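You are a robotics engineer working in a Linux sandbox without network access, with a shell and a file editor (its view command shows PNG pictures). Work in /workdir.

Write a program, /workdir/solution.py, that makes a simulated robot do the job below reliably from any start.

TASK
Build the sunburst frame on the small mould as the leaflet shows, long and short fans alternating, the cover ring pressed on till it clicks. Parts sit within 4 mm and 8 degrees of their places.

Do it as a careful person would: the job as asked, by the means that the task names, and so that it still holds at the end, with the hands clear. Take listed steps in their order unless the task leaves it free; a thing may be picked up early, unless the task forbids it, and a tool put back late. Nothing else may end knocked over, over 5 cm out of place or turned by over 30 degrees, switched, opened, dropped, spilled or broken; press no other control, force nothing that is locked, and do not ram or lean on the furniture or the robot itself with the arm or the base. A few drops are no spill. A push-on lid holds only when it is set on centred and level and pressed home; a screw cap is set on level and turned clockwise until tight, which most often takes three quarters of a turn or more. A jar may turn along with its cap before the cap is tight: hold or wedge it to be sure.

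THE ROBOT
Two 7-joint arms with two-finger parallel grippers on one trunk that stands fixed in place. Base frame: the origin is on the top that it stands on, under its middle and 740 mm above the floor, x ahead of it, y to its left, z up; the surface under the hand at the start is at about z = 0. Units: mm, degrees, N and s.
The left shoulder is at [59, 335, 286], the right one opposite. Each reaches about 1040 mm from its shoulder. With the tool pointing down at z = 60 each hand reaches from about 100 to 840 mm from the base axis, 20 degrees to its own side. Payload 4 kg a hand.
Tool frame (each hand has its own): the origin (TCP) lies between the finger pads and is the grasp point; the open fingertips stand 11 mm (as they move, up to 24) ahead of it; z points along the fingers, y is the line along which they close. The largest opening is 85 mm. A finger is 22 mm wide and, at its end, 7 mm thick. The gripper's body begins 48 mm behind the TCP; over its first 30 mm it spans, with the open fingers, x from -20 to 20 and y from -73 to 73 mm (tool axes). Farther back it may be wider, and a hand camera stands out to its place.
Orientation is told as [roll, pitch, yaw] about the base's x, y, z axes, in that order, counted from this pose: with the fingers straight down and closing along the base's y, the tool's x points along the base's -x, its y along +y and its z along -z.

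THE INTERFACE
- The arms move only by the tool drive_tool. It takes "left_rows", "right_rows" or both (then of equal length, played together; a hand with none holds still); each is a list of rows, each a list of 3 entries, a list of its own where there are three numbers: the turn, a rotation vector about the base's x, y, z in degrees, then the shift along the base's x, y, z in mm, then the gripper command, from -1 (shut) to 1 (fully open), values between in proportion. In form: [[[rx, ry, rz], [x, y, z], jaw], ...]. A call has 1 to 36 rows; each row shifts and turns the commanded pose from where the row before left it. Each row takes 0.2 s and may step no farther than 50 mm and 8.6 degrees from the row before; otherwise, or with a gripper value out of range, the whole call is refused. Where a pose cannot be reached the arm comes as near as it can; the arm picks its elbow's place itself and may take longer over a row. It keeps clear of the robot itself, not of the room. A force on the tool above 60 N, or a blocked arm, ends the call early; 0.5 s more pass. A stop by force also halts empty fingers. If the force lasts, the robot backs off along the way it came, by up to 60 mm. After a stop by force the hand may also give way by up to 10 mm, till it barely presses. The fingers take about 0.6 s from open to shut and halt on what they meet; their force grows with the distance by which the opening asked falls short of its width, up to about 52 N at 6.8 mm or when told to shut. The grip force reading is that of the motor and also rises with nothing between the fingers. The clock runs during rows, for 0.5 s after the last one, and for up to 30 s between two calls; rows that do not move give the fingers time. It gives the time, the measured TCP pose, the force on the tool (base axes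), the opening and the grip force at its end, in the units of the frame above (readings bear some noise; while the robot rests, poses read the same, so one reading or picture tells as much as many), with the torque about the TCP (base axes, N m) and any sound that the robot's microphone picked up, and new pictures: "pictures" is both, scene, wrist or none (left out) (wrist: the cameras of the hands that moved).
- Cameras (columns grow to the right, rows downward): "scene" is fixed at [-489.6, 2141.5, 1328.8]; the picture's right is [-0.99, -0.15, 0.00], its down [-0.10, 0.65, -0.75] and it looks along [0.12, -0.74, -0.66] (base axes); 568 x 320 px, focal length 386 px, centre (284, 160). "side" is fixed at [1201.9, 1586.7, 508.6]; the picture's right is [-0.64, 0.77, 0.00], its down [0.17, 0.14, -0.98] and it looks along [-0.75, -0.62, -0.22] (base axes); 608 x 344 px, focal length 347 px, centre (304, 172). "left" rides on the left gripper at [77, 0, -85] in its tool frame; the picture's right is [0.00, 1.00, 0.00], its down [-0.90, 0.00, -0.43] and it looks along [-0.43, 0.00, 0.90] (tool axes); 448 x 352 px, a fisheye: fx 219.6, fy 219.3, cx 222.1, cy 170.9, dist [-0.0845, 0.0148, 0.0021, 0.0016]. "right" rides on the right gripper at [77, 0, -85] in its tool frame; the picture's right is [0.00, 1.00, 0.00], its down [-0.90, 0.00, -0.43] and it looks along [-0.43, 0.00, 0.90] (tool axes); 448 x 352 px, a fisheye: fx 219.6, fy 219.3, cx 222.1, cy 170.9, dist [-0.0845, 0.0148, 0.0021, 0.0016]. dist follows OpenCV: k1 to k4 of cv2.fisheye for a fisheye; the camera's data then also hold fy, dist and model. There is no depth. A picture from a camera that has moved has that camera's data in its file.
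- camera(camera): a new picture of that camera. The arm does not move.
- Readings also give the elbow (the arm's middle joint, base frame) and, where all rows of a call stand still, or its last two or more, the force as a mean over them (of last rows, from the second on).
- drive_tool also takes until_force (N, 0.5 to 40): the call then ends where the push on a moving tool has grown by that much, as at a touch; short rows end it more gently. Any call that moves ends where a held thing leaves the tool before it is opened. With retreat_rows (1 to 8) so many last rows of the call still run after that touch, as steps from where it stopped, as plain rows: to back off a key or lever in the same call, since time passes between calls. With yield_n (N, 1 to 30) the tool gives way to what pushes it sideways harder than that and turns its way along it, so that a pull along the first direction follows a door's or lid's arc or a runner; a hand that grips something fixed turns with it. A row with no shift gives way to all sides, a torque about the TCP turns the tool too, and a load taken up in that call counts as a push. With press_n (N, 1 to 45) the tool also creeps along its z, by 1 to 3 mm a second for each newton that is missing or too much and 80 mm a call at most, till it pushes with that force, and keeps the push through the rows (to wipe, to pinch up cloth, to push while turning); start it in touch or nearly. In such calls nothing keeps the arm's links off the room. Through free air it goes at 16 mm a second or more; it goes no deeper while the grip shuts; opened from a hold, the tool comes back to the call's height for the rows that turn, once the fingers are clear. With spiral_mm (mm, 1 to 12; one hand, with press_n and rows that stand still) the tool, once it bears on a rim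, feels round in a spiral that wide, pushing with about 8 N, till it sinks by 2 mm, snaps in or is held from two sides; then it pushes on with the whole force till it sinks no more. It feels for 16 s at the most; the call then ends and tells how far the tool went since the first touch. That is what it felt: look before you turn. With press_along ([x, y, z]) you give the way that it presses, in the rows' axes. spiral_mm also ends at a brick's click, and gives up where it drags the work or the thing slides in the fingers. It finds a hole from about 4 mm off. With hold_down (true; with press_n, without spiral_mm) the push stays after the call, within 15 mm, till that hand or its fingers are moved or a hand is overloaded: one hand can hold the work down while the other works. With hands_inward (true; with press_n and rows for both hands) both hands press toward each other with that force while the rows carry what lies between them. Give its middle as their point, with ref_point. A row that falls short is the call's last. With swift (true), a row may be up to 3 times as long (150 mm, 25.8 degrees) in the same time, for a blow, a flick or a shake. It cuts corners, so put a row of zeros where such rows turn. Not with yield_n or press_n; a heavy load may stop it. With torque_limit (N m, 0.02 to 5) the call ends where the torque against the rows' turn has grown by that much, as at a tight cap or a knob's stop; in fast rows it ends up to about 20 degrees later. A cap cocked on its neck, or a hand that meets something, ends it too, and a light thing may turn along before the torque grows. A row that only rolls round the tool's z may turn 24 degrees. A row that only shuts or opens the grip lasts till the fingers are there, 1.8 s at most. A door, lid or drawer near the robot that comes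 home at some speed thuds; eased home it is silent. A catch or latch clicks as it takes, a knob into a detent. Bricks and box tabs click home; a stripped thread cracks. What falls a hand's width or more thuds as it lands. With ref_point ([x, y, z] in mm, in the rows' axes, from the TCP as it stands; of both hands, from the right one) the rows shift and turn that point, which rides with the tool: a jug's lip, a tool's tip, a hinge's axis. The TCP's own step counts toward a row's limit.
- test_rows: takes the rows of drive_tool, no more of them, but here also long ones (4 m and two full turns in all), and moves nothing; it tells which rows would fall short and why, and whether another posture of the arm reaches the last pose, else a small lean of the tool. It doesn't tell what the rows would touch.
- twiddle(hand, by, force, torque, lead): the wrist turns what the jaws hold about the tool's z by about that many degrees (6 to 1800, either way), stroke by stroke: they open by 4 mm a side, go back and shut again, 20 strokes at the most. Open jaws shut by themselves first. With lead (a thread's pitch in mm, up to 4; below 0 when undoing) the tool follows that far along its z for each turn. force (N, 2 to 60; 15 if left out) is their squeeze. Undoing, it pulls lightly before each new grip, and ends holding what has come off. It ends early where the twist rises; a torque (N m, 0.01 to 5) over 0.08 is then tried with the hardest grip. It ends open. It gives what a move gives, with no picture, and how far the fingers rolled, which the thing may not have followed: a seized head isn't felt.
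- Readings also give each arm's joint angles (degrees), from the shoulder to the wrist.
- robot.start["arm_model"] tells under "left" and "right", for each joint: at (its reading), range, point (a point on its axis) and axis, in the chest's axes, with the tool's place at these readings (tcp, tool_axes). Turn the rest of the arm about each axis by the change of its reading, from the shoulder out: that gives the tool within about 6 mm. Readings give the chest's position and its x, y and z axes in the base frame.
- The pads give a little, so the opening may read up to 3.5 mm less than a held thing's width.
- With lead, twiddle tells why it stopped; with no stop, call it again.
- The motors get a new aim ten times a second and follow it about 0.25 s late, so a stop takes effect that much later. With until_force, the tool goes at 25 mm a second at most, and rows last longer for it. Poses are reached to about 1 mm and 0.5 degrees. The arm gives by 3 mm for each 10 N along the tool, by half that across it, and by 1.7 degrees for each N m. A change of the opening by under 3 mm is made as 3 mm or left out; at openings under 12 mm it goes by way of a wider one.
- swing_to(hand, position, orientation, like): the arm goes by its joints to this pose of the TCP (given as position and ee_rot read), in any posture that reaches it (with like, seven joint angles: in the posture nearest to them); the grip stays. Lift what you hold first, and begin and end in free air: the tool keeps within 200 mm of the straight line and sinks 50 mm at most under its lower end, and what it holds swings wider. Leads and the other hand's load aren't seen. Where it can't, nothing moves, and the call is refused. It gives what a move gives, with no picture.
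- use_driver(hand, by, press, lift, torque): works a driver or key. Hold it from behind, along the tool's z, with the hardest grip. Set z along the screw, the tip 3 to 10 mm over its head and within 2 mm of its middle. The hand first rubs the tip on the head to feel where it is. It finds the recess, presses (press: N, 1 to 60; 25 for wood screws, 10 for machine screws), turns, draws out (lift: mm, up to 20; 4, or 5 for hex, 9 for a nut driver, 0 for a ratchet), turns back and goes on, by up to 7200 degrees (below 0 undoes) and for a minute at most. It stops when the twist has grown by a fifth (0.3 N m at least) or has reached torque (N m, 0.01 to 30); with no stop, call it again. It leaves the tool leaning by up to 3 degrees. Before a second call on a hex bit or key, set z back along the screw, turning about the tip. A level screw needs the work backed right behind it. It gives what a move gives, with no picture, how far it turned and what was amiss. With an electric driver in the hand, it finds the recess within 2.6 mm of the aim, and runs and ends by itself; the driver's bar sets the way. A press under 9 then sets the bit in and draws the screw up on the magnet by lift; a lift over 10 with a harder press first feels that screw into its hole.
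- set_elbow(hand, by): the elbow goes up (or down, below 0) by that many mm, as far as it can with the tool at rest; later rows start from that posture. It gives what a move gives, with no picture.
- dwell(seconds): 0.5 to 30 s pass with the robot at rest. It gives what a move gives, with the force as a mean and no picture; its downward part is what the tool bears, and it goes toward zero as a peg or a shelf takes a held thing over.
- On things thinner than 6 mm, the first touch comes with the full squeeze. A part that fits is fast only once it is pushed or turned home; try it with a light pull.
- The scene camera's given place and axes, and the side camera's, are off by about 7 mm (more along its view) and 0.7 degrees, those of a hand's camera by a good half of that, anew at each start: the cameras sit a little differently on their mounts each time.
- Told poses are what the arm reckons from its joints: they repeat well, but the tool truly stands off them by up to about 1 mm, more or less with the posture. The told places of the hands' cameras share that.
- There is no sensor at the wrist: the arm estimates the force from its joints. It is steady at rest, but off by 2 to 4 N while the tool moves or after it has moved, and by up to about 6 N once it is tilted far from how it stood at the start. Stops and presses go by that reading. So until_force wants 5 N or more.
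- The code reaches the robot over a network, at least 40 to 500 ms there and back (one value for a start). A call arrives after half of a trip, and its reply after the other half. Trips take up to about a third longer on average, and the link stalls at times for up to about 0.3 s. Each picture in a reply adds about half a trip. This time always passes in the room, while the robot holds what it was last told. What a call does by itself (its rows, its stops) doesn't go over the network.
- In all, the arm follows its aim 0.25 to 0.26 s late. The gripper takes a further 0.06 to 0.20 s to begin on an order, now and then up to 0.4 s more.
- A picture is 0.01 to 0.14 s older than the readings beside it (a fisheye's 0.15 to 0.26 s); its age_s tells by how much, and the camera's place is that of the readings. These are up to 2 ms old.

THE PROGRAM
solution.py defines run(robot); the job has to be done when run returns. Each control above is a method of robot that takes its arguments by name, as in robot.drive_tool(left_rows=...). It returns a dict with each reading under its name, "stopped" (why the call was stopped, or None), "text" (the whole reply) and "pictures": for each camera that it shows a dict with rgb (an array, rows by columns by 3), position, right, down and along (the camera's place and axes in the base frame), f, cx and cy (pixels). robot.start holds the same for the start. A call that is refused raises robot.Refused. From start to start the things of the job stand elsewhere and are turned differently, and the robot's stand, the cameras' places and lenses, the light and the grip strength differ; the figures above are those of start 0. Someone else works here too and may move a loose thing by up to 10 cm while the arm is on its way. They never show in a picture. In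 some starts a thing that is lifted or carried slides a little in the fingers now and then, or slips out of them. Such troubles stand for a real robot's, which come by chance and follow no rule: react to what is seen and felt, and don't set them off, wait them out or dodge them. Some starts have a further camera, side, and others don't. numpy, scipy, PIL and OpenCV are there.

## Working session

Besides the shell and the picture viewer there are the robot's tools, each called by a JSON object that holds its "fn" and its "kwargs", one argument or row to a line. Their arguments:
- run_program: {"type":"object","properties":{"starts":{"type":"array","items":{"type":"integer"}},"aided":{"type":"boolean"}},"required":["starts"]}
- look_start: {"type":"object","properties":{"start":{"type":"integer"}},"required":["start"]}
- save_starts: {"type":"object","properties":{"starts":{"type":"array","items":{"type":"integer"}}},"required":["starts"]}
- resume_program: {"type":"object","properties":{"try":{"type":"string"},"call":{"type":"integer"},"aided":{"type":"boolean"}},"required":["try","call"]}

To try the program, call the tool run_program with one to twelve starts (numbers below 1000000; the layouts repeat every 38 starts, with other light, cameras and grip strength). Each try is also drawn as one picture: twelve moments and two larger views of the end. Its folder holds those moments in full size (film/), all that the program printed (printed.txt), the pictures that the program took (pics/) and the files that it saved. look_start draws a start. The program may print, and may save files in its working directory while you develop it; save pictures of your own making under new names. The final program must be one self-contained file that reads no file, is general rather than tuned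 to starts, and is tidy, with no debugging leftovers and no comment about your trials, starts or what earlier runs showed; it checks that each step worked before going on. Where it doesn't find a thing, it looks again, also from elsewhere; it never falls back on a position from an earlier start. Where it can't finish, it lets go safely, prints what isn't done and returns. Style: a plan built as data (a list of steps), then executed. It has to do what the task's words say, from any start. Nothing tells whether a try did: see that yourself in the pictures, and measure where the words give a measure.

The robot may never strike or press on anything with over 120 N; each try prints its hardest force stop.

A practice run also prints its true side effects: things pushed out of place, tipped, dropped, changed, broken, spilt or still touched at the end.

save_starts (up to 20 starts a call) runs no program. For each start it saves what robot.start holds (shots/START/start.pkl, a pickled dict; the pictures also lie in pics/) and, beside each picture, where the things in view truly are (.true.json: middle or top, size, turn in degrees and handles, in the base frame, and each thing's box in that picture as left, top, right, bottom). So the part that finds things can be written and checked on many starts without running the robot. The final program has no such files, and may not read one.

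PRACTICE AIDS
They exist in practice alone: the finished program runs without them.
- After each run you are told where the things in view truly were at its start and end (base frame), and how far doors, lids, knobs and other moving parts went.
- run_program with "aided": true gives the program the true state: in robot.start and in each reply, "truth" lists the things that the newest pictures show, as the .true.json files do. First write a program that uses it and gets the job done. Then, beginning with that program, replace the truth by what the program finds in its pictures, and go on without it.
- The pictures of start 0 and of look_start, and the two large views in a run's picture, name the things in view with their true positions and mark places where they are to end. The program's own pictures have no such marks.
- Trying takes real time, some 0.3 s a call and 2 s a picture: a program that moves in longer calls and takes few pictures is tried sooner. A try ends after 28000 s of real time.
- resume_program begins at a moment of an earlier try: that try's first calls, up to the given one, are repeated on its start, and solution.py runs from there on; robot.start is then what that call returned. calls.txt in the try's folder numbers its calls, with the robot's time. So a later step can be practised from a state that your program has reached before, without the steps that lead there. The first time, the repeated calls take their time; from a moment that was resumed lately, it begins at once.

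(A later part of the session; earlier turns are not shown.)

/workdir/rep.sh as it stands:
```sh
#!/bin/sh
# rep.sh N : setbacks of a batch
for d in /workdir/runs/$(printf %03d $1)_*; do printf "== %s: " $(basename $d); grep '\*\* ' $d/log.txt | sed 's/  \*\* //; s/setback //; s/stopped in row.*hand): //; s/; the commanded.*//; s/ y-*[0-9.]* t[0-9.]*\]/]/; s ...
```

{"fn": "run_program", "kwargs": {
  "starts": [500,501,502,503,504,505,506,507,508,509,510,511]
}}

```text
start 500: the program ran to its end; ended at 703 s after 396 calls; force stops 0; side effects: none; picture: runs/031_start500/film.png
truly, at the start (base frame, mm): outer hoop middle [528.0, -342.0, 15.0], turned 90.0 degrees; slotted ring middle [528.0, -342.0, 18.0], turned 90.0 degrees; long ray fan middle [727.0, 215.0, 22.0], turned 90.0 degrees; long ray fan middle [685.0, 215.0, 22.0], turned 90.0 degrees; long ray fan middle [643.0, 215.0, 22.0], turned 90.0 degrees; long ray fan middle [601.0, 215.0, 22.0], turned 90.0 degrees; long ray fan middle [559.0, 215.0, 22.0], turned 90.0 degrees; long ray fan middle [517.0, 215.0, 22.0], turned 90.0 degrees; long ray fan middle [475.0, 215.0, 22.0], turned 90.0 degrees; long ray fan middle [433.0, 215.0, 22.0], turned 90.0 degrees; short ray fan middle [727.0, 346.0, 22.0], turned 90.0 degrees; short ray fan middle [685.0, 346.0, 22.0], turned 90.0 degrees; short ray fan middle [643.0, 346.0, 22.0], turned 90.0 degrees; short ray fan middle [601.0, 345.0, 22.0], turned 90.0 degrees; short ray fan middle [559.0, 345.0, 22.0], turned 90.0 degrees; short ray fan middle [517.0, 345.0, 22.0], turned 90.0 degrees
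truly, at the end (base frame, mm): outer hoop middle [556.0, -20.0, 60.0], turned 90.0 degrees; slotted ring middle [555.0, -19.0, 66.0], turned 90.0 degrees; long ray fan middle [554.0, -119.0, 68.0], turned -90.0 degrees; long ray fan middle [484.0, -90.0, 68.0], turned -134.0 degrees; long ray fan middle [455.0, -19.0, 68.0], turned -180.0 degrees; long ray fan middle [484.0, 52.0, 68.0], turned 135.0 degrees; long ray fan middle [555.0, 81.0, 68.0], turned 90.0 degrees; long ray fan middle [627.0, -90.0, 68.0], turned -44.0 degrees; long ray fan middle [655.0, -19.0, 68.0], turned -1.0 degrees; long ray fan middle [626.0, 52.0, 68.0], turned 44.0 degrees; short ray fan middle [521.0, 65.0, 68.0], turned 112.0 degrees; short ray fan middle [472.0, 16.0, 68.0], turned 157.0 degrees; short ray fan middle [520.0, -103.0, 68.0], turned -112.0 degrees; short ray fan middle [471.0, -54.0, 68.0], turned -156.0 degrees; short ray fan middle [589.0, -104.0, 68.0], turned -68.0 degrees; short ray fan middle [590.0, 65.0, 68.0], turned 66.0 degrees
The sunburst frame is built.

start 501: the program ran to its end; ended at 761 s after 421 calls; force stops 0; side effects: none; picture: runs/031_start501/film.png
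truly, at the start (base frame, mm): outer hoop middle [528.0, -342.0, 15.0], turned 90.0 degrees; slotted ring middle [528.0, -342.0, 18.0], turned 90.0 degrees; long ray fan middle [727.0, 216.0, 22.0], turned 90.0 degrees; long ray fan middle [685.0, 216.0, 22.0], turned 90.0 degrees; long ray fan middle [643.0, 216.0, 22.0], turned 90.0 degrees; long ray fan middle [601.0, 216.0, 22.0], turned 90.0 degrees; long ray fan middle [559.0, 216.0, 22.0], turned 90.0 degrees; long ray fan middle [517.0, 216.0, 22.0], turned 90.0 degrees; long ray fan middle [475.0, 216.0, 22.0], turned 90.0 degrees; long ray fan middle [433.0, 216.0, 22.0], turned 90.0 degrees; short ray fan middle [727.0, 346.0, 22.0], turned 90.0 degrees; short ray fan middle [685.0, 346.0, 22.0], turned 90.0 degrees; short ray fan middle [643.0, 346.0, 22.0], turned 90.0 degrees; short ray fan middle [601.0, 346.0, 22.0], turned 90.0 degrees; short ray fan middle [559.0, 346.0, 22.0], turned 90.0 degrees; short ray fan middle [517.0, 346.0, 22.0], turned 90.0 degrees
truly, at the end (base frame, mm): outer hoop middle [556.0, -20.0, 60.0], turned 90.0 degrees; slotted ring middle [554.0, -20.0, 66.0], turned 90.0 degrees; long ray fan middle [451.0, -21.0, 68.0], turned -179.0 degrees; long ray fan middle [483.0, 51.0, 68.0], turned 134.0 degrees; long ray fan middle [555.0, 81.0, 68.0], turned 89.0 degrees; long ray fan middle [481.0, -94.0, 68.0], turned -135.0 degrees; long ray fan middle [555.0, -120.0, 68.0], turned -89.0 degrees; long ray fan middle [626.0, -91.0, 68.0], turned -44.0 degrees; long ray fan middle [655.0, -19.0, 68.0], turned 1.0 degrees; long ray fan middle [626.0, 52.0, 68.0], turned 45.0 degrees; short ray fan middle [589.0, -103.0, 68.0], turned -67.0 degrees; short ray fan middle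 [519.0, -105.0, 68.0], turned -113.0 degrees; short ray fan middle [468.0, -56.0, 68.0], turned -158.0 degrees; short ray fan middle [470.0, 15.0, 68.0], turned 157.0 degrees; short ray fan middle [520.0, 65.0, 68.0], turned 112.0 degrees; short ray fan middle [638.0, -55.0, 68.0], turned -22.0 degrees
The sunburst frame is built.

start 502: the program ran to its end; ended at 843 s after 400 calls; force stops 0; side effects: none; picture: runs/031_start502/film.png
truly, at the start (base frame, mm): outer hoop middle [528.0, -342.0, 15.0], turned 90.0 degrees; slotted ring middle [528.0, -342.0, 18.0], turned 90.0 degrees; long ray fan middle [727.0, 215.0, 22.0], turned 90.0 degrees; long ray fan middle [685.0, 215.0, 22.0], turned 90.0 degrees; long ray fan middle [643.0, 215.0, 22.0], turned 90.0 degrees; long ray fan middle [601.0, 215.0, 22.0], turned 90.0 degrees; long ray fan middle [559.0, 215.0, 22.0], turned 90.0 degrees; long ray fan middle [517.0, 215.0, 22.0], turned 90.0 degrees; long ray fan middle [475.0, 215.0, 22.0], turned 90.0 degrees; long ray fan middle [433.0, 215.0, 22.0], turned 90.0 degrees; short ray fan middle [727.0, 346.0, 22.0], turned 90.0 degrees; short ray fan middle [685.0, 346.0, 22.0], turned 90.0 degrees; short ray fan middle [643.0, 346.0, 22.0], turned 90.0 degrees; short ray fan middle [601.0, 345.0, 22.0], turned 90.0 degrees; short ray fan middle [559.0, 345.0, 22.0], turned 90.0 degrees; short ray fan middle [517.0, 345.0, 22.0], turned 90.0 degrees
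truly, at the end (base frame, mm): outer hoop middle [556.0, -20.0, 60.0], turned 90.0 degrees; slotted ring middle [556.0, -19.0, 66.0], turned 90.0 degrees; long ray fan middle [484.0, -91.0, 68.0], turned -134.0 degrees; long ray fan middle [455.0, -20.0, 68.0], turned -178.0 degrees; long ray fan middle [485.0, 52.0, 68.0], turned 136.0 degrees; long ray fan middle [555.0, 81.0, 68.0], turned 91.0 degrees; long ray fan middle [556.0, -119.0, 68.0], turned -90.0 degrees; long ray fan middle [627.0, -90.0, 68.0], turned -46.0 degrees; long ray fan middle [657.0, -19.0, 68.0], turned -1.0 degrees; long ray fan middle [627.0, 52.0, 68.0], turned 45.0 degrees; short ray fan middle [521.0, 64.0, 68.0], turned 114.0 degrees; short ray fan middle [472.0, -54.0, 68.0], turned -156.0 degrees; short ray fan middle [471.0, 16.0, 68.0], turned 159.0 degrees; short ray fan middle [521.0, -103.0, 68.0], turned -112.0 degrees; short ray fan middle [639.0, 16.0, 68.0], turned 23.0 degrees; short ray fan middle [591.0, -103.0, 68.0], turned -68.0 degrees
The sunburst frame is built.

start 503: the program ran to its end; ended at 800 s after 396 calls; force stops 0; side effects: none; picture: runs/031_start503/film.png
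truly, at the start (base frame, mm): outer hoop middle [528.0, -342.0, 15.0], turned 90.0 degrees; slotted ring middle [528.0, -342.0, 18.0], turned 90.0 degrees; long ray fan middle [727.0, 216.0, 22.0], turned 90.0 degrees; long ray fan middle [685.0, 216.0, 22.0], turned 90.0 degrees; long ray fan middle [643.0, 216.0, 22.0], turned 90.0 degrees; long ray fan middle [601.0, 216.0, 22.0], turned 90.0 degrees; long ray fan middle [559.0, 216.0, 22.0], turned 90.0 degrees; long ray fan middle [517.0, 216.0, 22.0], turned 90.0 degrees; long ray fan middle [475.0, 216.0, 22.0], turned 90.0 degrees; long ray fan middle [433.0, 216.0, 22.0], turned 90.0 degrees; short ray fan middle [727.0, 346.0, 22.0], turned 90.0 degrees; short ray fan middle [685.0, 346.0, 22.0], turned 90.0 degrees; short ray fan middle [643.0, 346.0, 22.0], turned 90.0 degrees; short ray fan middle [601.0, 346.0, 22.0], turned 90.0 degrees; short ray fan middle [559.0, 346.0, 22.0], turned 90.0 degrees; short ray fan middle [517.0, 346.0, 22.0], turned 90.0 degrees
truly, at the end (base frame, mm): outer hoop middle [556.0, -20.0, 60.0], turned 90.0 degrees; slotted ring middle [556.0, -19.0, 66.0], turned 90.0 degrees; long ray fan middle [456.0, -20.0, 68.0], turned -179.0 degrees; long ray fan middle [485.0, 51.0, 68.0], turned 136.0 degrees; long ray fan middle [556.0, 81.0, 68.0], turned 90.0 degrees; long ray fan middle [485.0, -90.0, 68.0], turned -135.0 degrees; long ray fan middle [556.0, -119.0, 68.0], turned -90.0 degrees; long ray fan middle [627.0, -89.0, 68.0], turned -45.0 degrees; long ray fan middle [656.0, -19.0, 68.0], turned 0.0 degrees; long ray fan middle [626.0, 52.0, 68.0], turned 45.0 degrees; short ray fan middle [521.0, 64.0, 68.0], turned 113.0 degrees; short ray fan middle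 [473.0, 15.0, 68.0], turned 158.0 degrees; short ray fan middle [473.0, -55.0, 68.0], turned -156.0 degrees; short ray fan middle [522.0, -103.0, 68.0], turned -112.0 degrees; short ray fan middle [591.0, -104.0, 68.0], turned -68.0 degrees; short ray fan middle [590.0, 64.0, 68.0], turned 68.0 degrees
The sunburst frame is built.

start 504: the program ran to its end; ended at 703 s after 417 calls; force stops 0; side effects: none; picture: runs/031_start504/film.png
truly, at the start (base frame, mm): outer hoop middle [478.0, -342.0, 15.0], turned 90.0 degrees; slotted ring middle [478.0, -342.0, 18.0], turned 90.0 degrees; long ray fan middle [677.0, 215.0, 22.0], turned 90.0 degrees; long ray fan middle [635.0, 215.0, 22.0], turned 90.0 degrees; long ray fan middle [593.0, 215.0, 22.0], turned 90.0 degrees; long ray fan middle [551.0, 215.0, 22.0], turned 90.0 degrees; long ray fan middle [509.0, 215.0, 22.0], turned 90.0 degrees; long ray fan middle [467.0, 215.0, 22.0], turned 90.0 degrees; long ray fan middle [425.0, 215.0, 22.0], turned 90.0 degrees; long ray fan middle [383.0, 215.0, 22.0], turned 90.0 degrees; short ray fan middle [677.0, 345.0, 22.0], turned 90.0 degrees; short ray fan middle [635.0, 345.0, 22.0], turned 90.0 degrees; short ray fan middle [593.0, 345.0, 22.0], turned 90.0 degrees; short ray fan middle [551.0, 345.0, 22.0], turned 90.0 degrees; short ray fan middle [509.0, 345.0, 22.0], turned 90.0 degrees; short ray fan middle [467.0, 345.0, 22.0], turned 90.0 degrees
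truly, at the end (base frame, mm): outer hoop middle [507.0, -21.0, 60.0], turned 90.0 degrees; slotted ring middle [505.0, -21.0, 66.0], turned 90.0 degrees; long ray fan middle [433.0, -92.0, 68.0], turned -135.0 degrees; long ray fan middle [404.0, -20.0, 68.0], turned 179.0 degrees; long ray fan middle [433.0, 51.0, 68.0], turned 135.0 degrees; long ray fan middle [505.0, 80.0, 68.0], turned 90.0 degrees; long ray fan middle [505.0, -121.0, 68.0], turned -90.0 degrees; long ray fan middle [577.0, -93.0, 68.0], turned -45.0 degrees; long ray fan middle [606.0, -21.0, 68.0], turned 1.0 degrees; long ray fan middle [576.0, 50.0, 68.0], turned 46.0 degrees; short ray fan middle [471.0, 64.0, 68.0], turned 112.0 degrees; short ray fan middle [420.0, -56.0, 68.0], turned -158.0 degrees; short ray fan middle [421.0, 13.0, 68.0], turned 158.0 degrees; short ray fan middle [470.0, -105.0, 68.0], turned -113.0 degrees; short ray fan middle [590.0, -56.0, 68.0], turned -22.0 degrees; short ray fan middle [539.0, -105.0, 68.0], turned -68.0 degrees
The sunburst frame is built.

start 505: the program ran to its end; ended at 871 s after 407 calls; force stops 0; side effects: none; picture: runs/031_start505/film.png
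truly, at the start (base frame, mm): outer hoop middle [528.0, -342.0, 15.0], turned 90.0 degrees; slotted ring middle [528.0, -342.0, 18.0], turned 90.0 degrees; long ray fan middle [727.0, 215.0, 22.0], turned 90.0 degrees; long ray fan middle [685.0, 215.0, 22.0], turned 90.0 degrees; long ray fan middle [643.0, 215.0, 22.0], turned 90.0 degrees; long ray fan middle [601.0, 215.0, 22.0], turned 90.0 degrees; long ray fan middle [559.0, 215.0, 22.0], turned 90.0 degrees; long ray fan middle [517.0, 215.0, 22.0], turned 90.0 degrees; long ray fan middle [475.0, 215.0, 22.0], turned 90.0 degrees; long ray fan middle [433.0, 215.0, 22.0], turned 90.0 degrees; short ray fan middle [727.0, 346.0, 22.0], turned 90.0 degrees; short ray fan middle [685.0, 346.0, 22.0], turned 90.0 degrees; short ray fan middle [643.0, 346.0, 22.0], turned 90.0 degrees; short ray fan middle [601.0, 345.0, 22.0], turned 90.0 degrees; short ray fan middle [559.0, 345.0, 22.0], turned 90.0 degrees; short ray fan middle [517.0, 345.0, 22.0], turned 90.0 degrees
truly, at the end (base frame, mm): outer hoop middle [555.0, -19.0, 60.0], turned 90.0 degrees; slotted ring middle [556.0, -21.0, 66.0], turned 90.0 degrees; long ray fan middle [485.0, -91.0, 68.0], turned -136.0 degrees; long ray fan middle [455.0, -20.0, 68.0], turned 180.0 degrees; long ray fan middle [485.0, 51.0, 68.0], turned 135.0 degrees; long ray fan middle [556.0, 80.0, 68.0], turned 91.0 degrees; long ray fan middle [556.0, -123.0, 68.0], turned -90.0 degrees; long ray fan middle [629.0, -92.0, 68.0], turned -45.0 degrees; long ray fan middle [657.0, -20.0, 68.0], turned 1.0 degrees; long ray fan middle [627.0, 51.0, 68.0], turned 46.0 degrees; short ray fan middle [521.0, 63.0, 68.0], turned 114.0 degrees; short ray fan middle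 [472.0, 14.0, 68.0], turned 158.0 degrees; short ray fan middle [522.0, -104.0, 68.0], turned -113.0 degrees; short ray fan middle [473.0, -55.0, 68.0], turned -158.0 degrees; short ray fan middle [591.0, -104.0, 68.0], turned -68.0 degrees; short ray fan middle [640.0, 15.0, 68.0], turned 24.0 degrees
The sunburst frame is built.

start 506: the program ran to its end; ended at 721 s after 400 calls; force stops 0; side effects: none; picture: runs/031_start506/film.png
truly, at the start (base frame, mm): outer hoop middle [528.0, -292.0, 15.0], turned 90.0 degrees; slotted ring middle [528.0, -292.0, 18.0], turned 90.0 degrees; long ray fan middle [727.0, 266.0, 22.0], turned 90.0 degrees; long ray fan middle [685.0, 266.0, 22.0], turned 90.0 degrees; long ray fan middle [643.0, 266.0, 22.0], turned 90.0 degrees; long ray fan middle [601.0, 266.0, 22.0], turned 90.0 degrees; long ray fan middle [559.0, 266.0, 22.0], turned 90.0 degrees; long ray fan middle [517.0, 266.0, 22.0], turned 90.0 degrees; long ray fan middle [475.0, 266.0, 22.0], turned 90.0 degrees; long ray fan middle [433.0, 266.0, 22.0], turned 90.0 degrees; short ray fan middle [727.0, 396.0, 22.0], turned 90.0 degrees; short ray fan middle [685.0, 396.0, 22.0], turned 90.0 degrees; short ray fan middle [643.0, 396.0, 22.0], turned 90.0 degrees; short ray fan middle [601.0, 396.0, 22.0], turned 90.0 degrees; short ray fan middle [559.0, 396.0, 22.0], turned 90.0 degrees; short ray fan middle [517.0, 396.0, 22.0], turned 90.0 degrees
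truly, at the end (base frame, mm): outer hoop middle [557.0, 31.0, 60.0], turned 90.0 degrees; slotted ring middle [555.0, 31.0, 66.0], turned 90.0 degrees; long ray fan middle [455.0, 31.0, 68.0], turned -180.0 degrees; long ray fan middle [485.0, 102.0, 68.0], turned 134.0 degrees; long ray fan middle [555.0, 132.0, 68.0], turned 89.0 degrees; long ray fan middle [486.0, -40.0, 68.0], turned -134.0 degrees; long ray fan middle [627.0, -39.0, 68.0], turned -44.0 degrees; long ray fan middle [556.0, -69.0, 68.0], turned -89.0 degrees; long ray fan middle [657.0, 32.0, 68.0], turned -1.0 degrees; long ray fan middle [626.0, 102.0, 68.0], turned 45.0 degrees; short ray fan middle [590.0, 116.0, 68.0], turned 67.0 degrees; short ray fan middle [640.0, 66.0, 68.0], turned 21.0 degrees; short ray fan middle [639.0, -3.0, 68.0], turned -23.0 degrees; short ray fan middle [590.0, -52.0, 68.0], turned -68.0 degrees; short ray fan middle [521.0, -53.0, 68.0], turned -112.0 degrees; short ray fan middle [472.0, -4.0, 68.0], turned -157.0 degrees
The sunburst frame is built.

start 507: the program ran to its end; ended at 794 s after 431 calls; force stops 0; side effects: none; picture: runs/031_start507/film.png
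truly, at the start (base frame, mm): outer hoop middle [528.0, -342.0, 15.0], turned 90.0 degrees; slotted ring middle [528.0, -342.0, 18.0], turned 90.0 degrees; long ray fan middle [727.0, 215.0, 22.0], turned 90.0 degrees; long ray fan middle [685.0, 215.0, 22.0], turned 90.0 degrees; long ray fan middle [643.0, 215.0, 22.0], turned 90.0 degrees; long ray fan middle [601.0, 215.0, 22.0], turned 90.0 degrees; long ray fan middle [559.0, 215.0, 22.0], turned 90.0 degrees; long ray fan middle [517.0, 215.0, 22.0], turned 90.0 degrees; long ray fan middle [475.0, 215.0, 22.0], turned 90.0 degrees; long ray fan middle [433.0, 215.0, 22.0], turned 90.0 degrees; short ray fan middle [727.0, 346.0, 22.0], turned 90.0 degrees; short ray fan middle [685.0, 346.0, 22.0], turned 90.0 degrees; short ray fan middle [643.0, 346.0, 22.0], turned 90.0 degrees; short ray fan middle [601.0, 345.0, 22.0], turned 90.0 degrees; short ray fan middle [559.0, 345.0, 22.0], turned 90.0 degrees; short ray fan middle [517.0, 345.0, 22.0], turned 90.0 degrees
truly, at the end (base frame, mm): outer hoop middle [556.0, -21.0, 60.0], turned 90.0 degrees; slotted ring middle [555.0, -19.0, 66.0], turned 90.0 degrees; long ray fan middle [454.0, -21.0, 68.0], turned -178.0 degrees; long ray fan middle [484.0, 51.0, 68.0], turned 135.0 degrees; long ray fan middle [555.0, 82.0, 68.0], turned 89.0 degrees; long ray fan middle [484.0, -92.0, 68.0], turned -134.0 degrees; long ray fan middle [626.0, -92.0, 68.0], turned -47.0 degrees; long ray fan middle [556.0, -122.0, 68.0], turned -89.0 degrees; long ray fan middle [657.0, -20.0, 68.0], turned -1.0 degrees; long ray fan middle [627.0, 52.0, 68.0], turned 44.0 degrees; short ray fan middle [520.0, 64.0, 68.0], turned 113.0 degrees; short ray fan middle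 [471.0, -55.0, 68.0], turned -156.0 degrees; short ray fan middle [471.0, 15.0, 68.0], turned 158.0 degrees; short ray fan middle [520.0, -105.0, 68.0], turned -112.0 degrees; short ray fan middle [640.0, 16.0, 68.0], turned 21.0 degrees; short ray fan middle [591.0, -104.0, 68.0], turned -67.0 degrees
The sunburst frame is built.

start 508: the program ran to its end; ended at 701 s after 408 calls; force stops 0; side effects: none; picture: runs/031_start508/film.png
truly, at the start (base frame, mm): outer hoop middle [528.0, -342.0, 15.0], turned 90.0 degrees; slotted ring middle [528.0, -342.0, 18.0], turned 90.0 degrees; long ray fan middle [727.0, 215.0, 22.0], turned 90.0 degrees; long ray fan middle [685.0, 215.0, 22.0], turned 90.0 degrees; long ray fan middle [643.0, 215.0, 22.0], turned 90.0 degrees; long ray fan middle [601.0, 215.0, 22.0], turned 90.0 degrees; long ray fan middle [559.0, 215.0, 22.0], turned 90.0 degrees; long ray fan middle [517.0, 215.0, 22.0], turned 90.0 degrees; long ray fan middle [475.0, 215.0, 22.0], turned 90.0 degrees; long ray fan middle [433.0, 215.0, 22.0], turned 90.0 degrees; short ray fan middle [727.0, 346.0, 22.0], turned 90.0 degrees; short ray fan middle [685.0, 346.0, 22.0], turned 90.0 degrees; short ray fan middle [643.0, 346.0, 22.0], turned 90.0 degrees; short ray fan middle [601.0, 345.0, 22.0], turned 90.0 degrees; short ray fan middle [559.0, 345.0, 22.0], turned 90.0 degrees; short ray fan middle [517.0, 345.0, 22.0], turned 90.0 degrees
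truly, at the end (base frame, mm): outer hoop middle [557.0, -20.0, 60.0], turned 90.0 degrees; slotted ring middle [556.0, -20.0, 66.0], turned 89.0 degrees; long ray fan middle [455.0, -20.0, 68.0], turned -179.0 degrees; long ray fan middle [484.0, 52.0, 68.0], turned 136.0 degrees; long ray fan middle [556.0, 81.0, 68.0], turned 92.0 degrees; long ray fan middle [485.0, -90.0, 68.0], turned -136.0 degrees; long ray fan middle [556.0, -119.0, 68.0], turned -90.0 degrees; long ray fan middle [629.0, -92.0, 68.0], turned -44.0 degrees; long ray fan middle [662.0, -20.0, 68.0], turned 1.0 degrees; long ray fan middle [627.0, 51.0, 68.0], turned 47.0 degrees; short ray fan middle [591.0, 64.0, 68.0], turned 69.0 degrees; short ray fan middle [644.0, 17.0, 68.0], turned 24.0 degrees; short ray fan middle [645.0, -57.0, 68.0], turned -21.0 degrees; short ray fan middle [591.0, -103.0, 68.0], turned -66.0 degrees; short ray fan middle [522.0, 64.0, 68.0], turned 114.0 degrees; short ray fan middle [473.0, 15.0, 68.0], turned 158.0 degrees
Stopped: out of place: short fan in slot 11. Not done: check the frame

start 509: the program ran to its end; ended at 680 s after 400 calls; force stops 0; side effects: none; picture: runs/031_start509/film.png
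truly, at the start (base frame, mm): outer hoop middle [528.0, -342.0, 15.0], turned 90.0 degrees; slotted ring middle [528.0, -342.0, 18.0], turned 90.0 degrees; long ray fan middle [727.0, 216.0, 22.0], turned 90.0 degrees; long ray fan middle [685.0, 216.0, 22.0], turned 90.0 degrees; long ray fan middle [643.0, 216.0, 22.0], turned 90.0 degrees; long ray fan middle [601.0, 216.0, 22.0], turned 90.0 degrees; long ray fan middle [559.0, 216.0, 22.0], turned 90.0 degrees; long ray fan middle [517.0, 216.0, 22.0], turned 90.0 degrees; long ray fan middle [475.0, 216.0, 22.0], turned 90.0 degrees; long ray fan middle [433.0, 216.0, 22.0], turned 90.0 degrees; short ray fan middle [727.0, 346.0, 22.0], turned 90.0 degrees; short ray fan middle [685.0, 346.0, 22.0], turned 90.0 degrees; short ray fan middle [643.0, 346.0, 22.0], turned 90.0 degrees; short ray fan middle [601.0, 346.0, 22.0], turned 90.0 degrees; short ray fan middle [559.0, 346.0, 22.0], turned 90.0 degrees; short ray fan middle [517.0, 346.0, 22.0], turned 90.0 degrees
truly, at the end (base frame, mm): outer hoop middle [556.0, -20.0, 60.0], turned 89.0 degrees; slotted ring middle [554.0, -19.0, 66.0], turned 90.0 degrees; long ray fan middle [484.0, -90.0, 68.0], turned -135.0 degrees; long ray fan middle [455.0, -19.0, 68.0], turned -179.0 degrees; long ray fan middle [484.0, 52.0, 68.0], turned 135.0 degrees; long ray fan middle [554.0, 81.0, 68.0], turned 90.0 degrees; long ray fan middle [555.0, -119.0, 68.0], turned -89.0 degrees; long ray fan middle [625.0, -89.0, 68.0], turned -45.0 degrees; long ray fan middle [655.0, -18.0, 68.0], turned 0.0 degrees; long ray fan middle [625.0, 52.0, 68.0], turned 45.0 degrees; short ray fan middle [519.0, 65.0, 68.0], turned 113.0 degrees; short ray fan middle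 [638.0, 17.0, 68.0], turned 23.0 degrees; short ray fan middle [472.0, 15.0, 68.0], turned 158.0 degrees; short ray fan middle [520.0, -102.0, 68.0], turned -112.0 degrees; short ray fan middle [472.0, -54.0, 68.0], turned -156.0 degrees; short ray fan middle [590.0, -102.0, 68.0], turned -67.0 degrees
The sunburst frame is built.

start 510: the program ran to its end; ended at 698 s after 397 calls; force stops 0; side effects: none; picture: runs/031_start510/film.png
truly, at the start (base frame, mm): outer hoop middle [528.0, -342.0, 15.0], turned 90.0 degrees; slotted ring middle [528.0, -342.0, 18.0], turned 90.0 degrees; long ray fan middle [727.0, 215.0, 22.0], turned 90.0 degrees; long ray fan middle [685.0, 215.0, 22.0], turned 90.0 degrees; long ray fan middle [643.0, 215.0, 22.0], turned 90.0 degrees; long ray fan middle [601.0, 215.0, 22.0], turned 90.0 degrees; long ray fan middle [559.0, 215.0, 22.0], turned 90.0 degrees; long ray fan middle [517.0, 215.0, 22.0], turned 90.0 degrees; long ray fan middle [475.0, 215.0, 22.0], turned 90.0 degrees; long ray fan middle [433.0, 215.0, 22.0], turned 90.0 degrees; short ray fan middle [727.0, 346.0, 22.0], turned 90.0 degrees; short ray fan middle [685.0, 346.0, 22.0], turned 90.0 degrees; short ray fan middle [643.0, 346.0, 22.0], turned 90.0 degrees; short ray fan middle [601.0, 345.0, 22.0], turned 90.0 degrees; short ray fan middle [559.0, 345.0, 22.0], turned 90.0 degrees; short ray fan middle [517.0, 345.0, 22.0], turned 90.0 degrees
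truly, at the end (base frame, mm): outer hoop middle [556.0, -19.0, 60.0], turned 90.0 degrees; slotted ring middle [556.0, -19.0, 66.0], turned 90.0 degrees; long ray fan middle [455.0, -19.0, 68.0], turned -179.0 degrees; long ray fan middle [485.0, 52.0, 68.0], turned 135.0 degrees; long ray fan middle [556.0, 82.0, 68.0], turned 91.0 degrees; long ray fan middle [556.0, -121.0, 68.0], turned -90.0 degrees; long ray fan middle [484.0, -91.0, 68.0], turned -134.0 degrees; long ray fan middle [627.0, -91.0, 68.0], turned -46.0 degrees; long ray fan middle [656.0, -20.0, 68.0], turned -1.0 degrees; long ray fan middle [628.0, 52.0, 68.0], turned 44.0 degrees; short ray fan middle [521.0, 64.0, 68.0], turned 113.0 degrees; short ray fan middle [472.0, 16.0, 68.0], turned 158.0 degrees; short ray fan middle [471.0, -54.0, 68.0], turned -156.0 degrees; short ray fan middle [591.0, 64.0, 68.0], turned 67.0 degrees; short ray fan middle [521.0, -102.0, 68.0], turned -113.0 degrees; short ray fan middle [639.0, -54.0, 68.0], turned -23.0 degrees
The sunburst frame is built.

start 511: the program ran to its end; ended at 681 s after 398 calls; force stops 0; side effects: none; picture: runs/031_start511/film.png
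truly, at the start (base frame, mm): outer hoop middle [528.0, -342.0, 15.0], turned 90.0 degrees; slotted ring middle [528.0, -342.0, 18.0], turned 90.0 degrees; long ray fan middle [727.0, 216.0, 22.0], turned 90.0 degrees; long ray fan middle [685.0, 216.0, 22.0], turned 90.0 degrees; long ray fan middle [643.0, 216.0, 22.0], turned 90.0 degrees; long ray fan middle [601.0, 216.0, 22.0], turned 90.0 degrees; long ray fan middle [559.0, 216.0, 22.0], turned 90.0 degrees; long ray fan middle [517.0, 216.0, 22.0], turned 90.0 degrees; long ray fan middle [475.0, 216.0, 22.0], turned 90.0 degrees; long ray fan middle [433.0, 216.0, 22.0], turned 90.0 degrees; short ray fan middle [727.0, 346.0, 22.0], turned 90.0 degrees; short ray fan middle [685.0, 346.0, 22.0], turned 90.0 degrees; short ray fan middle [643.0, 346.0, 22.0], turned 90.0 degrees; short ray fan middle [601.0, 346.0, 22.0], turned 90.0 degrees; short ray fan middle [559.0, 346.0, 22.0], turned 90.0 degrees; short ray fan middle [517.0, 346.0, 22.0], turned 90.0 degrees
truly, at the end (base frame, mm): outer hoop middle [555.0, -20.0, 60.0], turned 90.0 degrees; slotted ring middle [555.0, -20.0, 66.0], turned 90.0 degrees; long ray fan middle [455.0, -20.0, 68.0], turned -179.0 degrees; long ray fan middle [483.0, 51.0, 68.0], turned 136.0 degrees; long ray fan middle [554.0, 82.0, 68.0], turned 91.0 degrees; long ray fan middle [484.0, -91.0, 68.0], turned -135.0 degrees; long ray fan middle [555.0, -120.0, 68.0], turned -90.0 degrees; long ray fan middle [627.0, -91.0, 68.0], turned -45.0 degrees; long ray fan middle [656.0, -19.0, 68.0], turned 0.0 degrees; long ray fan middle [626.0, 51.0, 68.0], turned 45.0 degrees; short ray fan middle [590.0, 63.0, 68.0], turned 67.0 degrees; short ray fan middle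 [520.0, 64.0, 68.0], turned 113.0 degrees; short ray fan middle [638.0, 15.0, 68.0], turned 23.0 degrees; short ray fan middle [471.0, 14.0, 68.0], turned 159.0 degrees; short ray fan middle [520.0, -103.0, 68.0], turned -113.0 degrees; short ray fan middle [470.0, -55.0, 68.0], turned -158.0 degrees
The sunburst frame is built.
```

```bash
cd /workdir && ./rep.sh 31 && python3 t38.py 31 2>&1 | tail -20 && python3 t39.py 31 2>&1 | tail -30; cat dev_tail.py
```

```text
== 031_start500: 
== 031_start501: 
== 031_start502: 
== 031_start503: 
== 031_start504: 
== 031_start505: slotted ring was not where it had been seen;

== 031_start506: 
== 031_start507: held thing left tool;

== 031_start508: hoop was not where it had been seen;

== 031_start509: 
== 031_start510: 
== 031_start511: 
031_start500 M l [555.  -19.5] r [555.1 -19.5] | ring-M: set [-0.1 -0.3] long0-2 [-0.1  0.1] longs [ 0.   0.5] shorts [-0.1  0.5] audit [-0.   0.2]
031_start501 M l [554.7 -20.5] r [554.9 -19.4] | ring-M: set [-1.1  0.7] long0-2 [-0.5  0.7] longs [-0.1  0.6] shorts [ 0.   0.5] audit [-0.2  0.1]
031_start502 M l [555.  -19.4] r [554.7 -20.3] | ring-M: set [-0.4  0.2] long0-2 [-0.4  0.2] longs [-0.2 -0.1] shorts [-0.3 -0.1] audit [-0.4 -0.2]
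031_start503 M l [556.3 -19.7] r [555.1 -19.2] | ring-M: set [-0.4 -0.1] long0-2 [-0.1  0. ] longs [ 0.4  0.1] shorts [ 0.5  0.3] audit [ 0.3  0.4]
031_start504 M l [504.7 -21.6] r [504.3 -20.6] | ring-M: set [-0.7 -0.6] long0-2 [-0.9 -0.4] longs [-0.5 -0.5] shorts [-0.5 -0.4] audit [-0.4 -0.5]
031_start505 M l [555.6 -20.4] r [554.  -18.7] | ring-M: set [-1.   0.5] long0-2 [ 0.   0.5] longs [-0.2  0.4] shorts [-0.3  0.6] audit [-0.1  0.6]
031_start506 M l [ 555.5   30.9] r [ 556.1   30.6] | ring-M: set [ 0.7  1.4] long0-2 [ 0.2  1.1] longs [ 0.4  0.7] shorts [ 0.4  0.6] audit [ 0.5  0.7]
031_start507 M l [555.5 -20.6] r [556.1 -21.5] | ring-M: set [ 1.2  0.3] long0-2 [ 0.6  0.3] longs [ 0.2  0.1] shorts [ 0.1 -0.3] audit [ 0.5 -0.3]
031_start508 M l [555.3 -19.4] r [553.7 -19.5] | ring-M: set [ 0.5 -0.6] long0-2 [ 0.6 -0.3] longs [ 0.1  0.4] shorts [-0.3  1. ] audit [-0.2  0.7]
031_start509 M l [554.2 -18.9] r [555.  -19.6] | ring-M: set [-0.9 -0.4] long0-2 [-0.7 -0.3] longs [-0.5  0.3] shorts [-0.9  0.6] audit [-0.6  0.5]
031_start510 M l [555.4 -19.6] r [555.  -20.2] | ring-M: set [-1.2 -0.1] long0-2 [-0.4  0. ] longs [ 0.1  0.1] shorts [ 0.3  0.2] audit [ 0.4  0.4]
031_start511 M l [554.  -21.2] r [555.2 -20.4] | ring-M: set [-0.4  0. ] long0-2 [-0.1  0.5] longs [-0.2 -0.1] shorts [-0.4 -0. ] audit [-0.5 -0.2]
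long fan 96 check vs ring at put       mean [-0.57 -0.18] sd [ 0.84  0.83] |e| 90/99/max [ 2.03  2.93  3.11]
long fan 96 check vs ring at check     mean [-0.63  0.01] sd [ 0.69  0.4 ] |e| 90/99/max [ 1.53  2.04  2.15]
long fan 96 audit vs ring              mean [ 0.29 -0.  ] sd [ 0.74  0.62] |e| 90/99/max [ 1.55  2.2   2.32]
long fan 96 audit vs mould/course      mean [ 0.29  0.13] sd [ 0.72  0.67] |e| 90/99/max [ 1.51  2.09  2.58]
long fan 96 audit vs mould/ringturn    mean [ 0.29 -0.  ] sd [ 0.72  0.67] |e| 90/99/max [ 1.48  1.98  2.3 ]
long fan 96 audit-check                mean [ 0.8   0.09] sd [ 0.74  0.24] |e| 90/99/max [ 1.88  2.91  3.04]
short fan 96 check vs ring at put       mean [-0.62 -0.11] sd [ 0.64  0.91] |e| 90/99/max [ 1.91  2.72  2.92]
short fan 96 check vs ring at check     mean [-0.71 -0.03] sd [ 0.62  0.62] |e| 90/99/max [ 1.63  2.18  2.38]
short fan 96 audit vs ring              mean [ 0.01 -0.04] sd [ 0.78  0.62] |e| 90/99/max [ 1.41  2.31  2.54]
short fan 96 audit vs mould/course      mean [ 0.01  0.08] sd [ 0.78  0.68] |e| 90/99/max [ 1.49  2.02  2.12]
short fan 96 audit vs mould/ringturn    mean [ 0.01 -0.04] sd [ 0.78  0.67] |e| 90/99/max [ 1.49  2.15  2.25]
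short fan 96 audit-check                mean [ 0.58  0.13] sd [ 0.5   0.57] |e| 90/99/max [ 1.33  1.88  2.29]


# ================================================================ practice recorder
import pickle as _pk, time as _tm, traceback as _tb, sys as _sy
_log = open('log.txt', 'w'); _replies = []
def L(*a): print(*a, file=_log, flush=True)
def _p(f): return f"[{f[0,3]:.1f} {f[1,3]:.1f} {f[2,3]:.1f} y{yaw_of(f):.1f} t{tilt_of(f):.1f}]"
class _Rec:
    def __init__(s, r):
        s.r, s.start, s.Refused, s.n = r, r.start, r.Refused, 0
        _replies.append(('start', {}, s._slim(r.start)))
    def _slim(s, rep):
        return {k: ({c: {a: b for a, b in p.items() if a != 'rgb'} for c, p in v.items()} if k == 'pictures' else v) for k, v in rep.items()}
    def __getattr__(s, name):
        def call(**kw):
            try: rep = getattr(s.r, name)(**kw); s.n += 1
            except s.Refused as e: L('  ** refused', name, e); raise
            _replies.append((name, kw, s._slim(rep)))
            if name == 'drive_tool':
                h = 'left' if 'left_rows' in kw else 'right'
                odd = {k: v for k, v in rep.items() if not k.startswith(('left', 'right', 'chest', 'stopped')) and k not in ('text', 'pictures', 'time', 'stopped', 'truth', 'taken')}
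                L(f"  #{s.n} t{rep['time']:.0f} {h[0]} n{len(kw[h + '_rows'])}", *[f'{k}={v}' for k, v in kw.items() if k not in ('pictures', h + '_rows')], rep[h + '_position'], rep[h + '_ee_rot'], 'Fz', rep[h + '_ft_force'][2], 'op', rep[h + '_opening'], (rep['stopped'] or '')[:95], odd or '')
            elif name == 'swing_to': h = kw['hand']; L(f"  #{s.n} t{rep['time']:.0f} swing {h}", rep[h + '_position'], rep[h + '_ee_rot'], rep[h + '_joint angles'], rep['stopped'])
            else: L(f"  #{s.n} {name}", kw)
            return rep
        return call
def _trace(cls, name):
    f = getattr(cls, name)
    def g(self, *a, **k):
        L(name, *[x.name if isinstance(x, Kind) else _p(x) if getattr(x, 'shape', 0) == (4, 4) else x for x in [y for x in a for y in ((x.kind, x.frame, x.grip, x.rack) if isinstance(x, Attempt) else (x,))] if not isinstance(x, (View, list))])
        try: return f(self, *a, **k)
        except (Setback, Unfinished) as e: L('  !!', name, repr(e)); raise
    setattr(cls, name, g)
for _n in ('find', 'take', 'put', 'survey', 'check', 'comb', 'lay_down', 'inspect', 'note_strays', 'press', 'lay_on_rack'):
    if hasattr(Builder, _n): _trace(Builder, _n)
_detect, _measure, _sits, _calibrate, _depth = Builder.detect, measure, Builder.sits, calibrate, [0]
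_names = {id(o): k.name for k in KINDS for o in (k.outline, k.in_hand, k.covered)}
def _d(self, kind, *a, **k):
    _depth[0] += 1; r = _detect(self, kind, *a, **k); _depth[0] -= 1
    L('   detect', kind.name, *[f'{s.worth:.2f}{_p(s.frame)}' for s in r if s.worth > .4]); return r
def measure(outline, frame, views, *a, **k):
    r = _measure(outline, frame, views, *a, **k)
    if not _depth[0]:
        d = inv(frame) @ r
        L('   measure', _sy._getframe(1).f_code.co_name, _names[id(outline)], _p(r), 'd', (carry(d, outline.middle) - outline.middle).round(1), turn_of(d).round(1), 'sup', *[f'{support(outline, r, v):.2f}' for v in views])
    return r
def _s(self, kind, slot, views):
    r = _sits(self, kind, slot, views)
    if not r: L('  !! not seated', kind.name, slot)
    return r
def calibrate(outline, frame, views):
    m, f = _calibrate(outline, frame, views)
    L('mount', _sy._getframe(1).f_locals['side'], m[:3, 3].round(2), turn_of(m).round(3), _p(f), *[f'{support(outline, f, v):.2f}' for v in views]); return m, f
_best = best_fit
def best_fit(outline, starts, view, slack):
    _depth[0] += 1; r = _best(outline, starts, view, slack); _depth[0] -= 1; d = inv(starts[0]) @ r.frame
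    L('   measure', _sy._getframe(1).f_code.co_name.replace('size_up', 'far'), _names[id(outline)], _p(r.frame), 'd', (carry(d, outline.middle) - outline.middle).round(1), turn_of(d).round(1), 'sup', f'{r.worth:.2f}'); return r
_rep = Setback.__init__
def _si(self, *a): L('  ** setback', *a); Exception.__init__(self, *a)
Setback.__init__ = _si
Builder.detect, Builder.sits = _d, _s
_run = run
def run(robot):
    t = _tm.time()
    try: _run(_Rec(robot))
    except Exception: L(_tb.format_exc()); print(_tb.format_exc()[-600:])
    finally: _pk.dump(_replies, open('replies.pkl', 'wb')); L('real', t, _tm.time() - t)
```

```bash
cd /workdir && tail -90 runs/031_start508/log.txt | cut -c1-260
```

```text
  #372 camera {'camera': 'left'}
   measure track slotted ring [555.1 -19.2 57.0 y89.8 t0.0] d [-0.5 -0.2  0. ] [0. 0. 0.] sup 0.99
   measure sits long fan [508.6 -18.6 65.8 y-179.4 t0.0] d [ 1.5  0.3 -2.2] [0.  0.  0.9] sup 0.00 0.94 0.91 0.94
   measure sits long fan [587.3 -51.8 65.8 y-43.9 t0.0] d [ 0.2  1.2 -2.2] [0.  0.  1.4] sup 0.81 0.00 0.96 0.93
   measure sits short fan [513.9 -1.3 66.4 y157.8 t0.0] d [-0.1 -0.1 -1.6] [0.  0.  0.6] sup 0.00 0.88 0.82 0.88
   measure sits short fan [571.9 -61.4 65.1 y-67.2 t0.0] d [-0.2 -0.2 -2.9] [0.  0.  0.5] sup 0.84 0.00 0.91 0.77
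   measure sits short fan [572.4 23.4 66.7 y67.2 t0.0] d [ 0.7  0.7 -1.3] [ 0.   0.  -0.1] sup 0.86 0.86 0.96 0.00
   measure sits long fan [555.4 26.9 66.3 y90.7 t0.0] d [ 1.   1.1 -1.7] [0.  0.  0.9] sup 0.96 0.94 0.91 0.00
   measure sits long fan [522.9 -50.5 66.4 y-135.0 t0.0] d [-0.3 -0.5 -1.6] [0.  0.  0.3] sup 0.00 0.88 0.94 0.91
   measure sits long fan [600.7 -18.5 66.3 y-0.5 t0.0] d [ 0.1  0.8 -1.7] [ 0.   0.  -0.2] sup 0.83 0.94 0.00 0.91
   measure sits short fan [513.4 -35.7 66.2 y-157.8 t0.0] d [-0.3 -0.8 -1.8] [ 0.  0. -0.] sup 0.00 0.89 0.77 0.54
   measure sits short fan [597.1 -35.8 66.7 y-22.5 t0.0] d [-0.5  1.2 -1.3] [0.  0.  0.3] sup 0.80 0.96 0.00 0.80
   measure sits long fan [523.1 13.9 67.4 y135.2 t0.0] d [ 1.  -0.2 -0.6] [0.  0.  0.4] sup 0.96 0.83 0.88 0.00
   measure sits long fan [554.9 -65.1 65.0 y-89.2 t0.0] d [ 0.4  0.8 -3. ] [0.  0.  1.1] sup 0.94 0.00 0.96 0.96
   measure sits long fan [587.3 12.3 67.3 y45.8 t0.0] d [-0.3  1.  -0.7] [0. 0. 1.] sup 0.88 0.88 0.00 0.90
   measure sits short fan [539.4 22.7 67.0 y113.3 t0.0] d [-0.3 -0.3 -1. ] [0. 0. 1.] sup 0.88 0.83 0.86 0.00
   measure sits short fan [538.1 -60.5 65.7 y-112.0 t0.0] d [-0.7  0.6 -2.3] [0.  0.  0.8] sup 0.90 0.00 0.91 0.88
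   measure sits short fan [597.4 -1.9 66.3 y22.6 t0.0] d [ 0.2  0.6 -1.7] [0.  0.  0.3] sup 0.91 0.88 0.00 0.83
find cover ring 0
  #373 t625 l n6 [513.0, -53.8, 360.1] [-0.1, 0.0, -80.6] Fz 1.2 op 85.0  
  #374 t634 swing left [392.8, 554.9, 360.1] [-0.1, -0.1, -179.8] [-30.6, 12.1, 4.5, 83.0, -0.8, 85.0, 34.9] None
  #375 t639 r n19 [643.0, -226.1, 147.0] [0.0, 0.0, -157.5] Fz -1.2 op 54.2  
  #376 camera {'camera': 'right'}
   detect cover ring 0.89[684.2 -206.4 10.2 y0.0 t0.0]
   measure far cover ring [684.2 -206.4 10.2 y-0.0 t0.0] d [-4.5  1.1 -1.6] [ 0.  0. -0.] sup 0.89
  #377 t641 r n6 [702.7, -249.5, 74.6] [0.0, -0.1, -157.5] Fz 2.3 op 54.2  
  #378 camera {'camera': 'right'}
   measure find cover ring [683.6 -206.3 9.0 y-0.0 t0.0] d [-0.6  0.1 -1.2] [0. 0. 0.] sup 0.92 0.87
take cover ring [683.6 -206.3 9.0 y-0.0 t0.0] [18.2 -43.9 29.0 y22.5 t0.0] None
  #379 t642 r n2 [701.7, -250.0, 71.0] [0.0, -0.1, -157.5] Fz 1.0 op 54.2  
  #380 t644 r n9 until_force=8 [701.6, -249.8, 37.5] [0.0, -0.1, -157.5] Fz 0.4 op 54.2  
  #381 t646 r n2 [701.7, -249.9, 37.7] [0.0, 0.0, -157.5] Fz 0.7 op 36.3  
  #382 t647 r n4 [701.7, -249.5, 49.9] [0.1, 0.0, -157.5] Fz -1.9 op 36.3  
put cover ring 0 [-0.0 -47.2 28.7 y22.5 t0.0]
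  #383 t650 r n13 [573.1, -62.6, 129.0] [0.1, 0.0, -157.5] Fz -0.1 op 36.3  
  #384 camera {'camera': 'right'}
   measure in_hand cover ring [554.4 -17.2 100.9 y-0.0 t0.0] d [-0.6  1.8  0.7] [0.1 0.  0. ] sup 0.96
  #385 t651 r n2 [574.0, -64.5, 126.5] [0.1, 0.0, -157.5] Fz 0.6 op 36.3  
  #386 t656 r n22 until_force=6 [573.6, -64.7, 98.5] [0.0, 0.0, -157.5] Fz 3.0 op 36.3 stopped in row 20 (right hand): the force on the tool changed by as much as was asked; the comm 
  #387 t657 r n2 [573.6, -64.7, 98.5] [0.0, 0.0, -157.5] Fz 2.7 op 48.4  
  #388 t659 r n4 [573.6, -64.7, 118.5] [0.0, -0.1, -157.6] Fz 0.4 op 48.4  
check cover ring 0
  #389 t660 r n2 [574.1, -64.6, 143.3] [0.0, 0.0, -157.6] Fz 0.1 op 48.4  
  #390 t661 r n5 [508.9, -38.1, 182.9] [0.3, -0.1, -157.6] Fz 0.9 op 60.5  
  #391 camera {'camera': 'right'}
   measure track slotted ring [464.1 19.2 57.0 y91.2 t0.0] d [38.  91.2  0. ] [0.  0.  1.5] sup 0.24
   measure sits cover ring [554.9 -19.2 71.7 y89.8 t0.0] d [-0.   0.1  1.2] [ 0.  0. -0.] sup 0.98
  #392 t664 r n6 [555.2, -19.0, 111.4] [0.3, -0.2, -157.6] Fz 0.2 op 85.0  
  #393 t666 r n11 until_force=6 [555.3, -18.7, 100.2] [0.2, -0.1, -157.6] Fz 2.6 op 85.0 stopped in row 8 (right hand): the force on the tool changed by as much as was asked; the comma 
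  #394 t668 r n10 press_n=15 [555.4, -18.3, 100.0] [0.2, 0.2, -157.6] Fz 14.0 op 85.4  
  #395 t671 r n10 press_n=25 [555.6, -18.2, 99.9] [0.2, 0.3, -157.6] Fz 24.7 op 85.4  
  #396 t674 r n10 press_n=35 [555.9, -17.5, 99.7] [0.3, 0.5, -157.6] Fz 35.1 op 86.2  
  #397 t676 r n10 press_n=45 [555.7, -17.0, 98.5] [0.4, 0.5, -157.4] Fz 44.0 op 86.2  {'heard': 'snap'}
  #398 t678 r n5 [554.6, -21.5, 111.9] [-0.5, -0.4, -157.6] Fz 0.0 op 85.0  
inspect
  #399 t682 r n19 [573.0, 64.4, 181.6] [0.3, -0.1, 77.5] Fz 0.7 op 85.0  
  #400 camera {'camera': 'right'}
   measure track slotted ring [553.5 -18.1 57.0 y88.8 t0.0] d [1.  1.5 0. ] [ 0.   0.  -0.9] sup 0.12
  #401 t686 r n14 [470.9, -0.2, 182.0] [0.1, 0.0, 167.6] Fz 1.0 op 85.0  
  #402 camera {'camera': 'right'}
   measure track slotted ring [463.1 19.9 57.0 y90.1 t0.0] d [38.7 92.1  0. ] [0.  0.  0.3] sup 0.24
  #403 t689 r n14 [536.0, -102.4, 181.8] [0.0, 0.1, -102.5] Fz 0.6 op 85.0  
  #404 camera {'camera': 'right'}
   measure track slotted ring [652.0 -58.0 57.0 y90.3 t0.0] d [-38.3 -97.1   0. ] [0.  0.  0.6] sup 0.20
  #405 t693 r n14 [637.4, -37.0, 181.8] [0.3, -0.1, -12.4] Fz 1.3 op 85.0  
  #406 camera {'camera': 'right'}
   measure track slotted ring [595.4 77.0 57.0 y88.6 t0.0] d [ 96.4 -39.9   0. ] [ 0.   0.  -1.1] sup 0.23
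   measure confirm mould [554.8 -19.6 57.0 y89.8 t0.0] d [-0.4  0.3  0. ] [0. 0. 0.] sup 0.57 0.59 0.45 0.54
   measure sits long fan [508.7 -17.9 67.5 y-179.2 t0.0] d [-0.4 -0.3 -0.5] [0.  0.  1.1] sup 0.95 0.95 0.95 0.00
   measure sits long fan [586.8 -52.4 69.4 y-43.8 t0.0] d [1.4 1.7 1.4] [0.  0.  1.5] sup 0.46 0.00 0.86 0.81
   measure sits short fan [513.2 -0.7 66.5 y158.1 t0.0] d [-0.7 -1.  -1.5] [0.  0.  0.9] sup 0.95 0.93 0.84 0.00
   measure sits short fan [570.8 -61.0 67.6 y-66.1 t0.0] d [-0.3  1.5 -0.4] [0.  0.  1.7] sup 0.00 0.85 0.84 0.74
   measure sits short fan [573.7 22.2 68.1 y69.1 t0.0] d [ 0.9 -0.9  0.1] [0.  0.  1.9] sup 0.73 0.86 0.00 0.95
   measure sits long fan [556.6 25.9 68.4 y92.1 t0.0] d [ 0.1 -0.5  0.4] [0.  0.  2.3] sup 0.57 0.95 0.00 0.86
   measure sits long fan [522.7 -50.8 67.3 y-135.6 t0.0] d [-1.3  0.1 -0.7] [ 0.   0.  -0.3] sup 0.00 0.95 0.81 0.75
   measure sits long fan [602.6 -20.4 71.4 y1.3 t0.0] d [3.6 0.9 3.4] [0.  0.  1.6] sup 0.90 0.00 0.95 0.49
   measure sits short fan [513.1 -36.9 67.3 y-159.0 t0.0] d [-1.2 -0.3 -0.7] [ 0.   0.  -1.2] sup 0.85 0.79 0.89 0.00
   measure sits short fan [599.3 -38.6 70.4 y-21.3 t0.0] d [4.1 1.2 2.4] [0.  0.  1.5] sup 0.81 0.00 0.95 0.91
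  !! not seated short fan 11
   measure sits long fan [523.4 14.3 68.2 y135.8 t0.0] d [ 0.  -1.2  0.2] [0.  0.  1.1] sup 0.95 0.90 0.51 0.00
   measure sits long fan [554.0 -63.5 67.7 y-89.4 t0.0] d [-1.3  1.4 -0.3] [0.  0.  0.9] sup 0.00 0.89 0.71 0.90
   measure sits hoop [554.8 -18.3 56.8 y89.7 t0.0] d [1.3 0.  2.8] [ 0.  0. -0.] sup 0.61 0.67 0.76 0.69
   measure sits long fan [587.4 11.5 68.2 y46.9 t0.0] d [0.4 0.4 0.2] [0.  0.  2.2] sup 0.74 0.85 0.00 0.90
   measure sits cover ring [555.1 -19.3 71.0 y89.7 t0.0] d [ 0.3 -0.3  0.5] [ 0.  0. -0.] sup 0.80 0.96 0.86 0.91
   measure sits short fan [538.7 22.7 67.4 y113.6 t0.0] d [-0.7 -1.1 -0.6] [0.  0.  1.3] sup 0.84 0.95 0.00 0.90
   measure sits short fan [537.4 -60.8 66.3 y-112.4 t0.0] d [-0.9  1.3 -1.7] [0.  0.  0.4] sup 0.00 0.90 0.65 0.85
   measure sits short fan [599.0 -2.0 71.0 y24.1 t0.0] d [3.3 0.4 3. ] [0.  0.  1.9] sup 0.95 0.00 0.94 0.95
  #407 t696 r n6 [591.0, -61.3, 360.3] [0.1, 0.0, -12.4] Fz 0.2 op 85.0  
  #408 t701 swing right [391.8, -554.7, 360.2] [-0.2, 0.1, 179.9] [-33.8, 12.0, 0.8, 83.0, -0.4, 85.0, 34.5] None
real 1798615797.3571842 997.8038067817688
```

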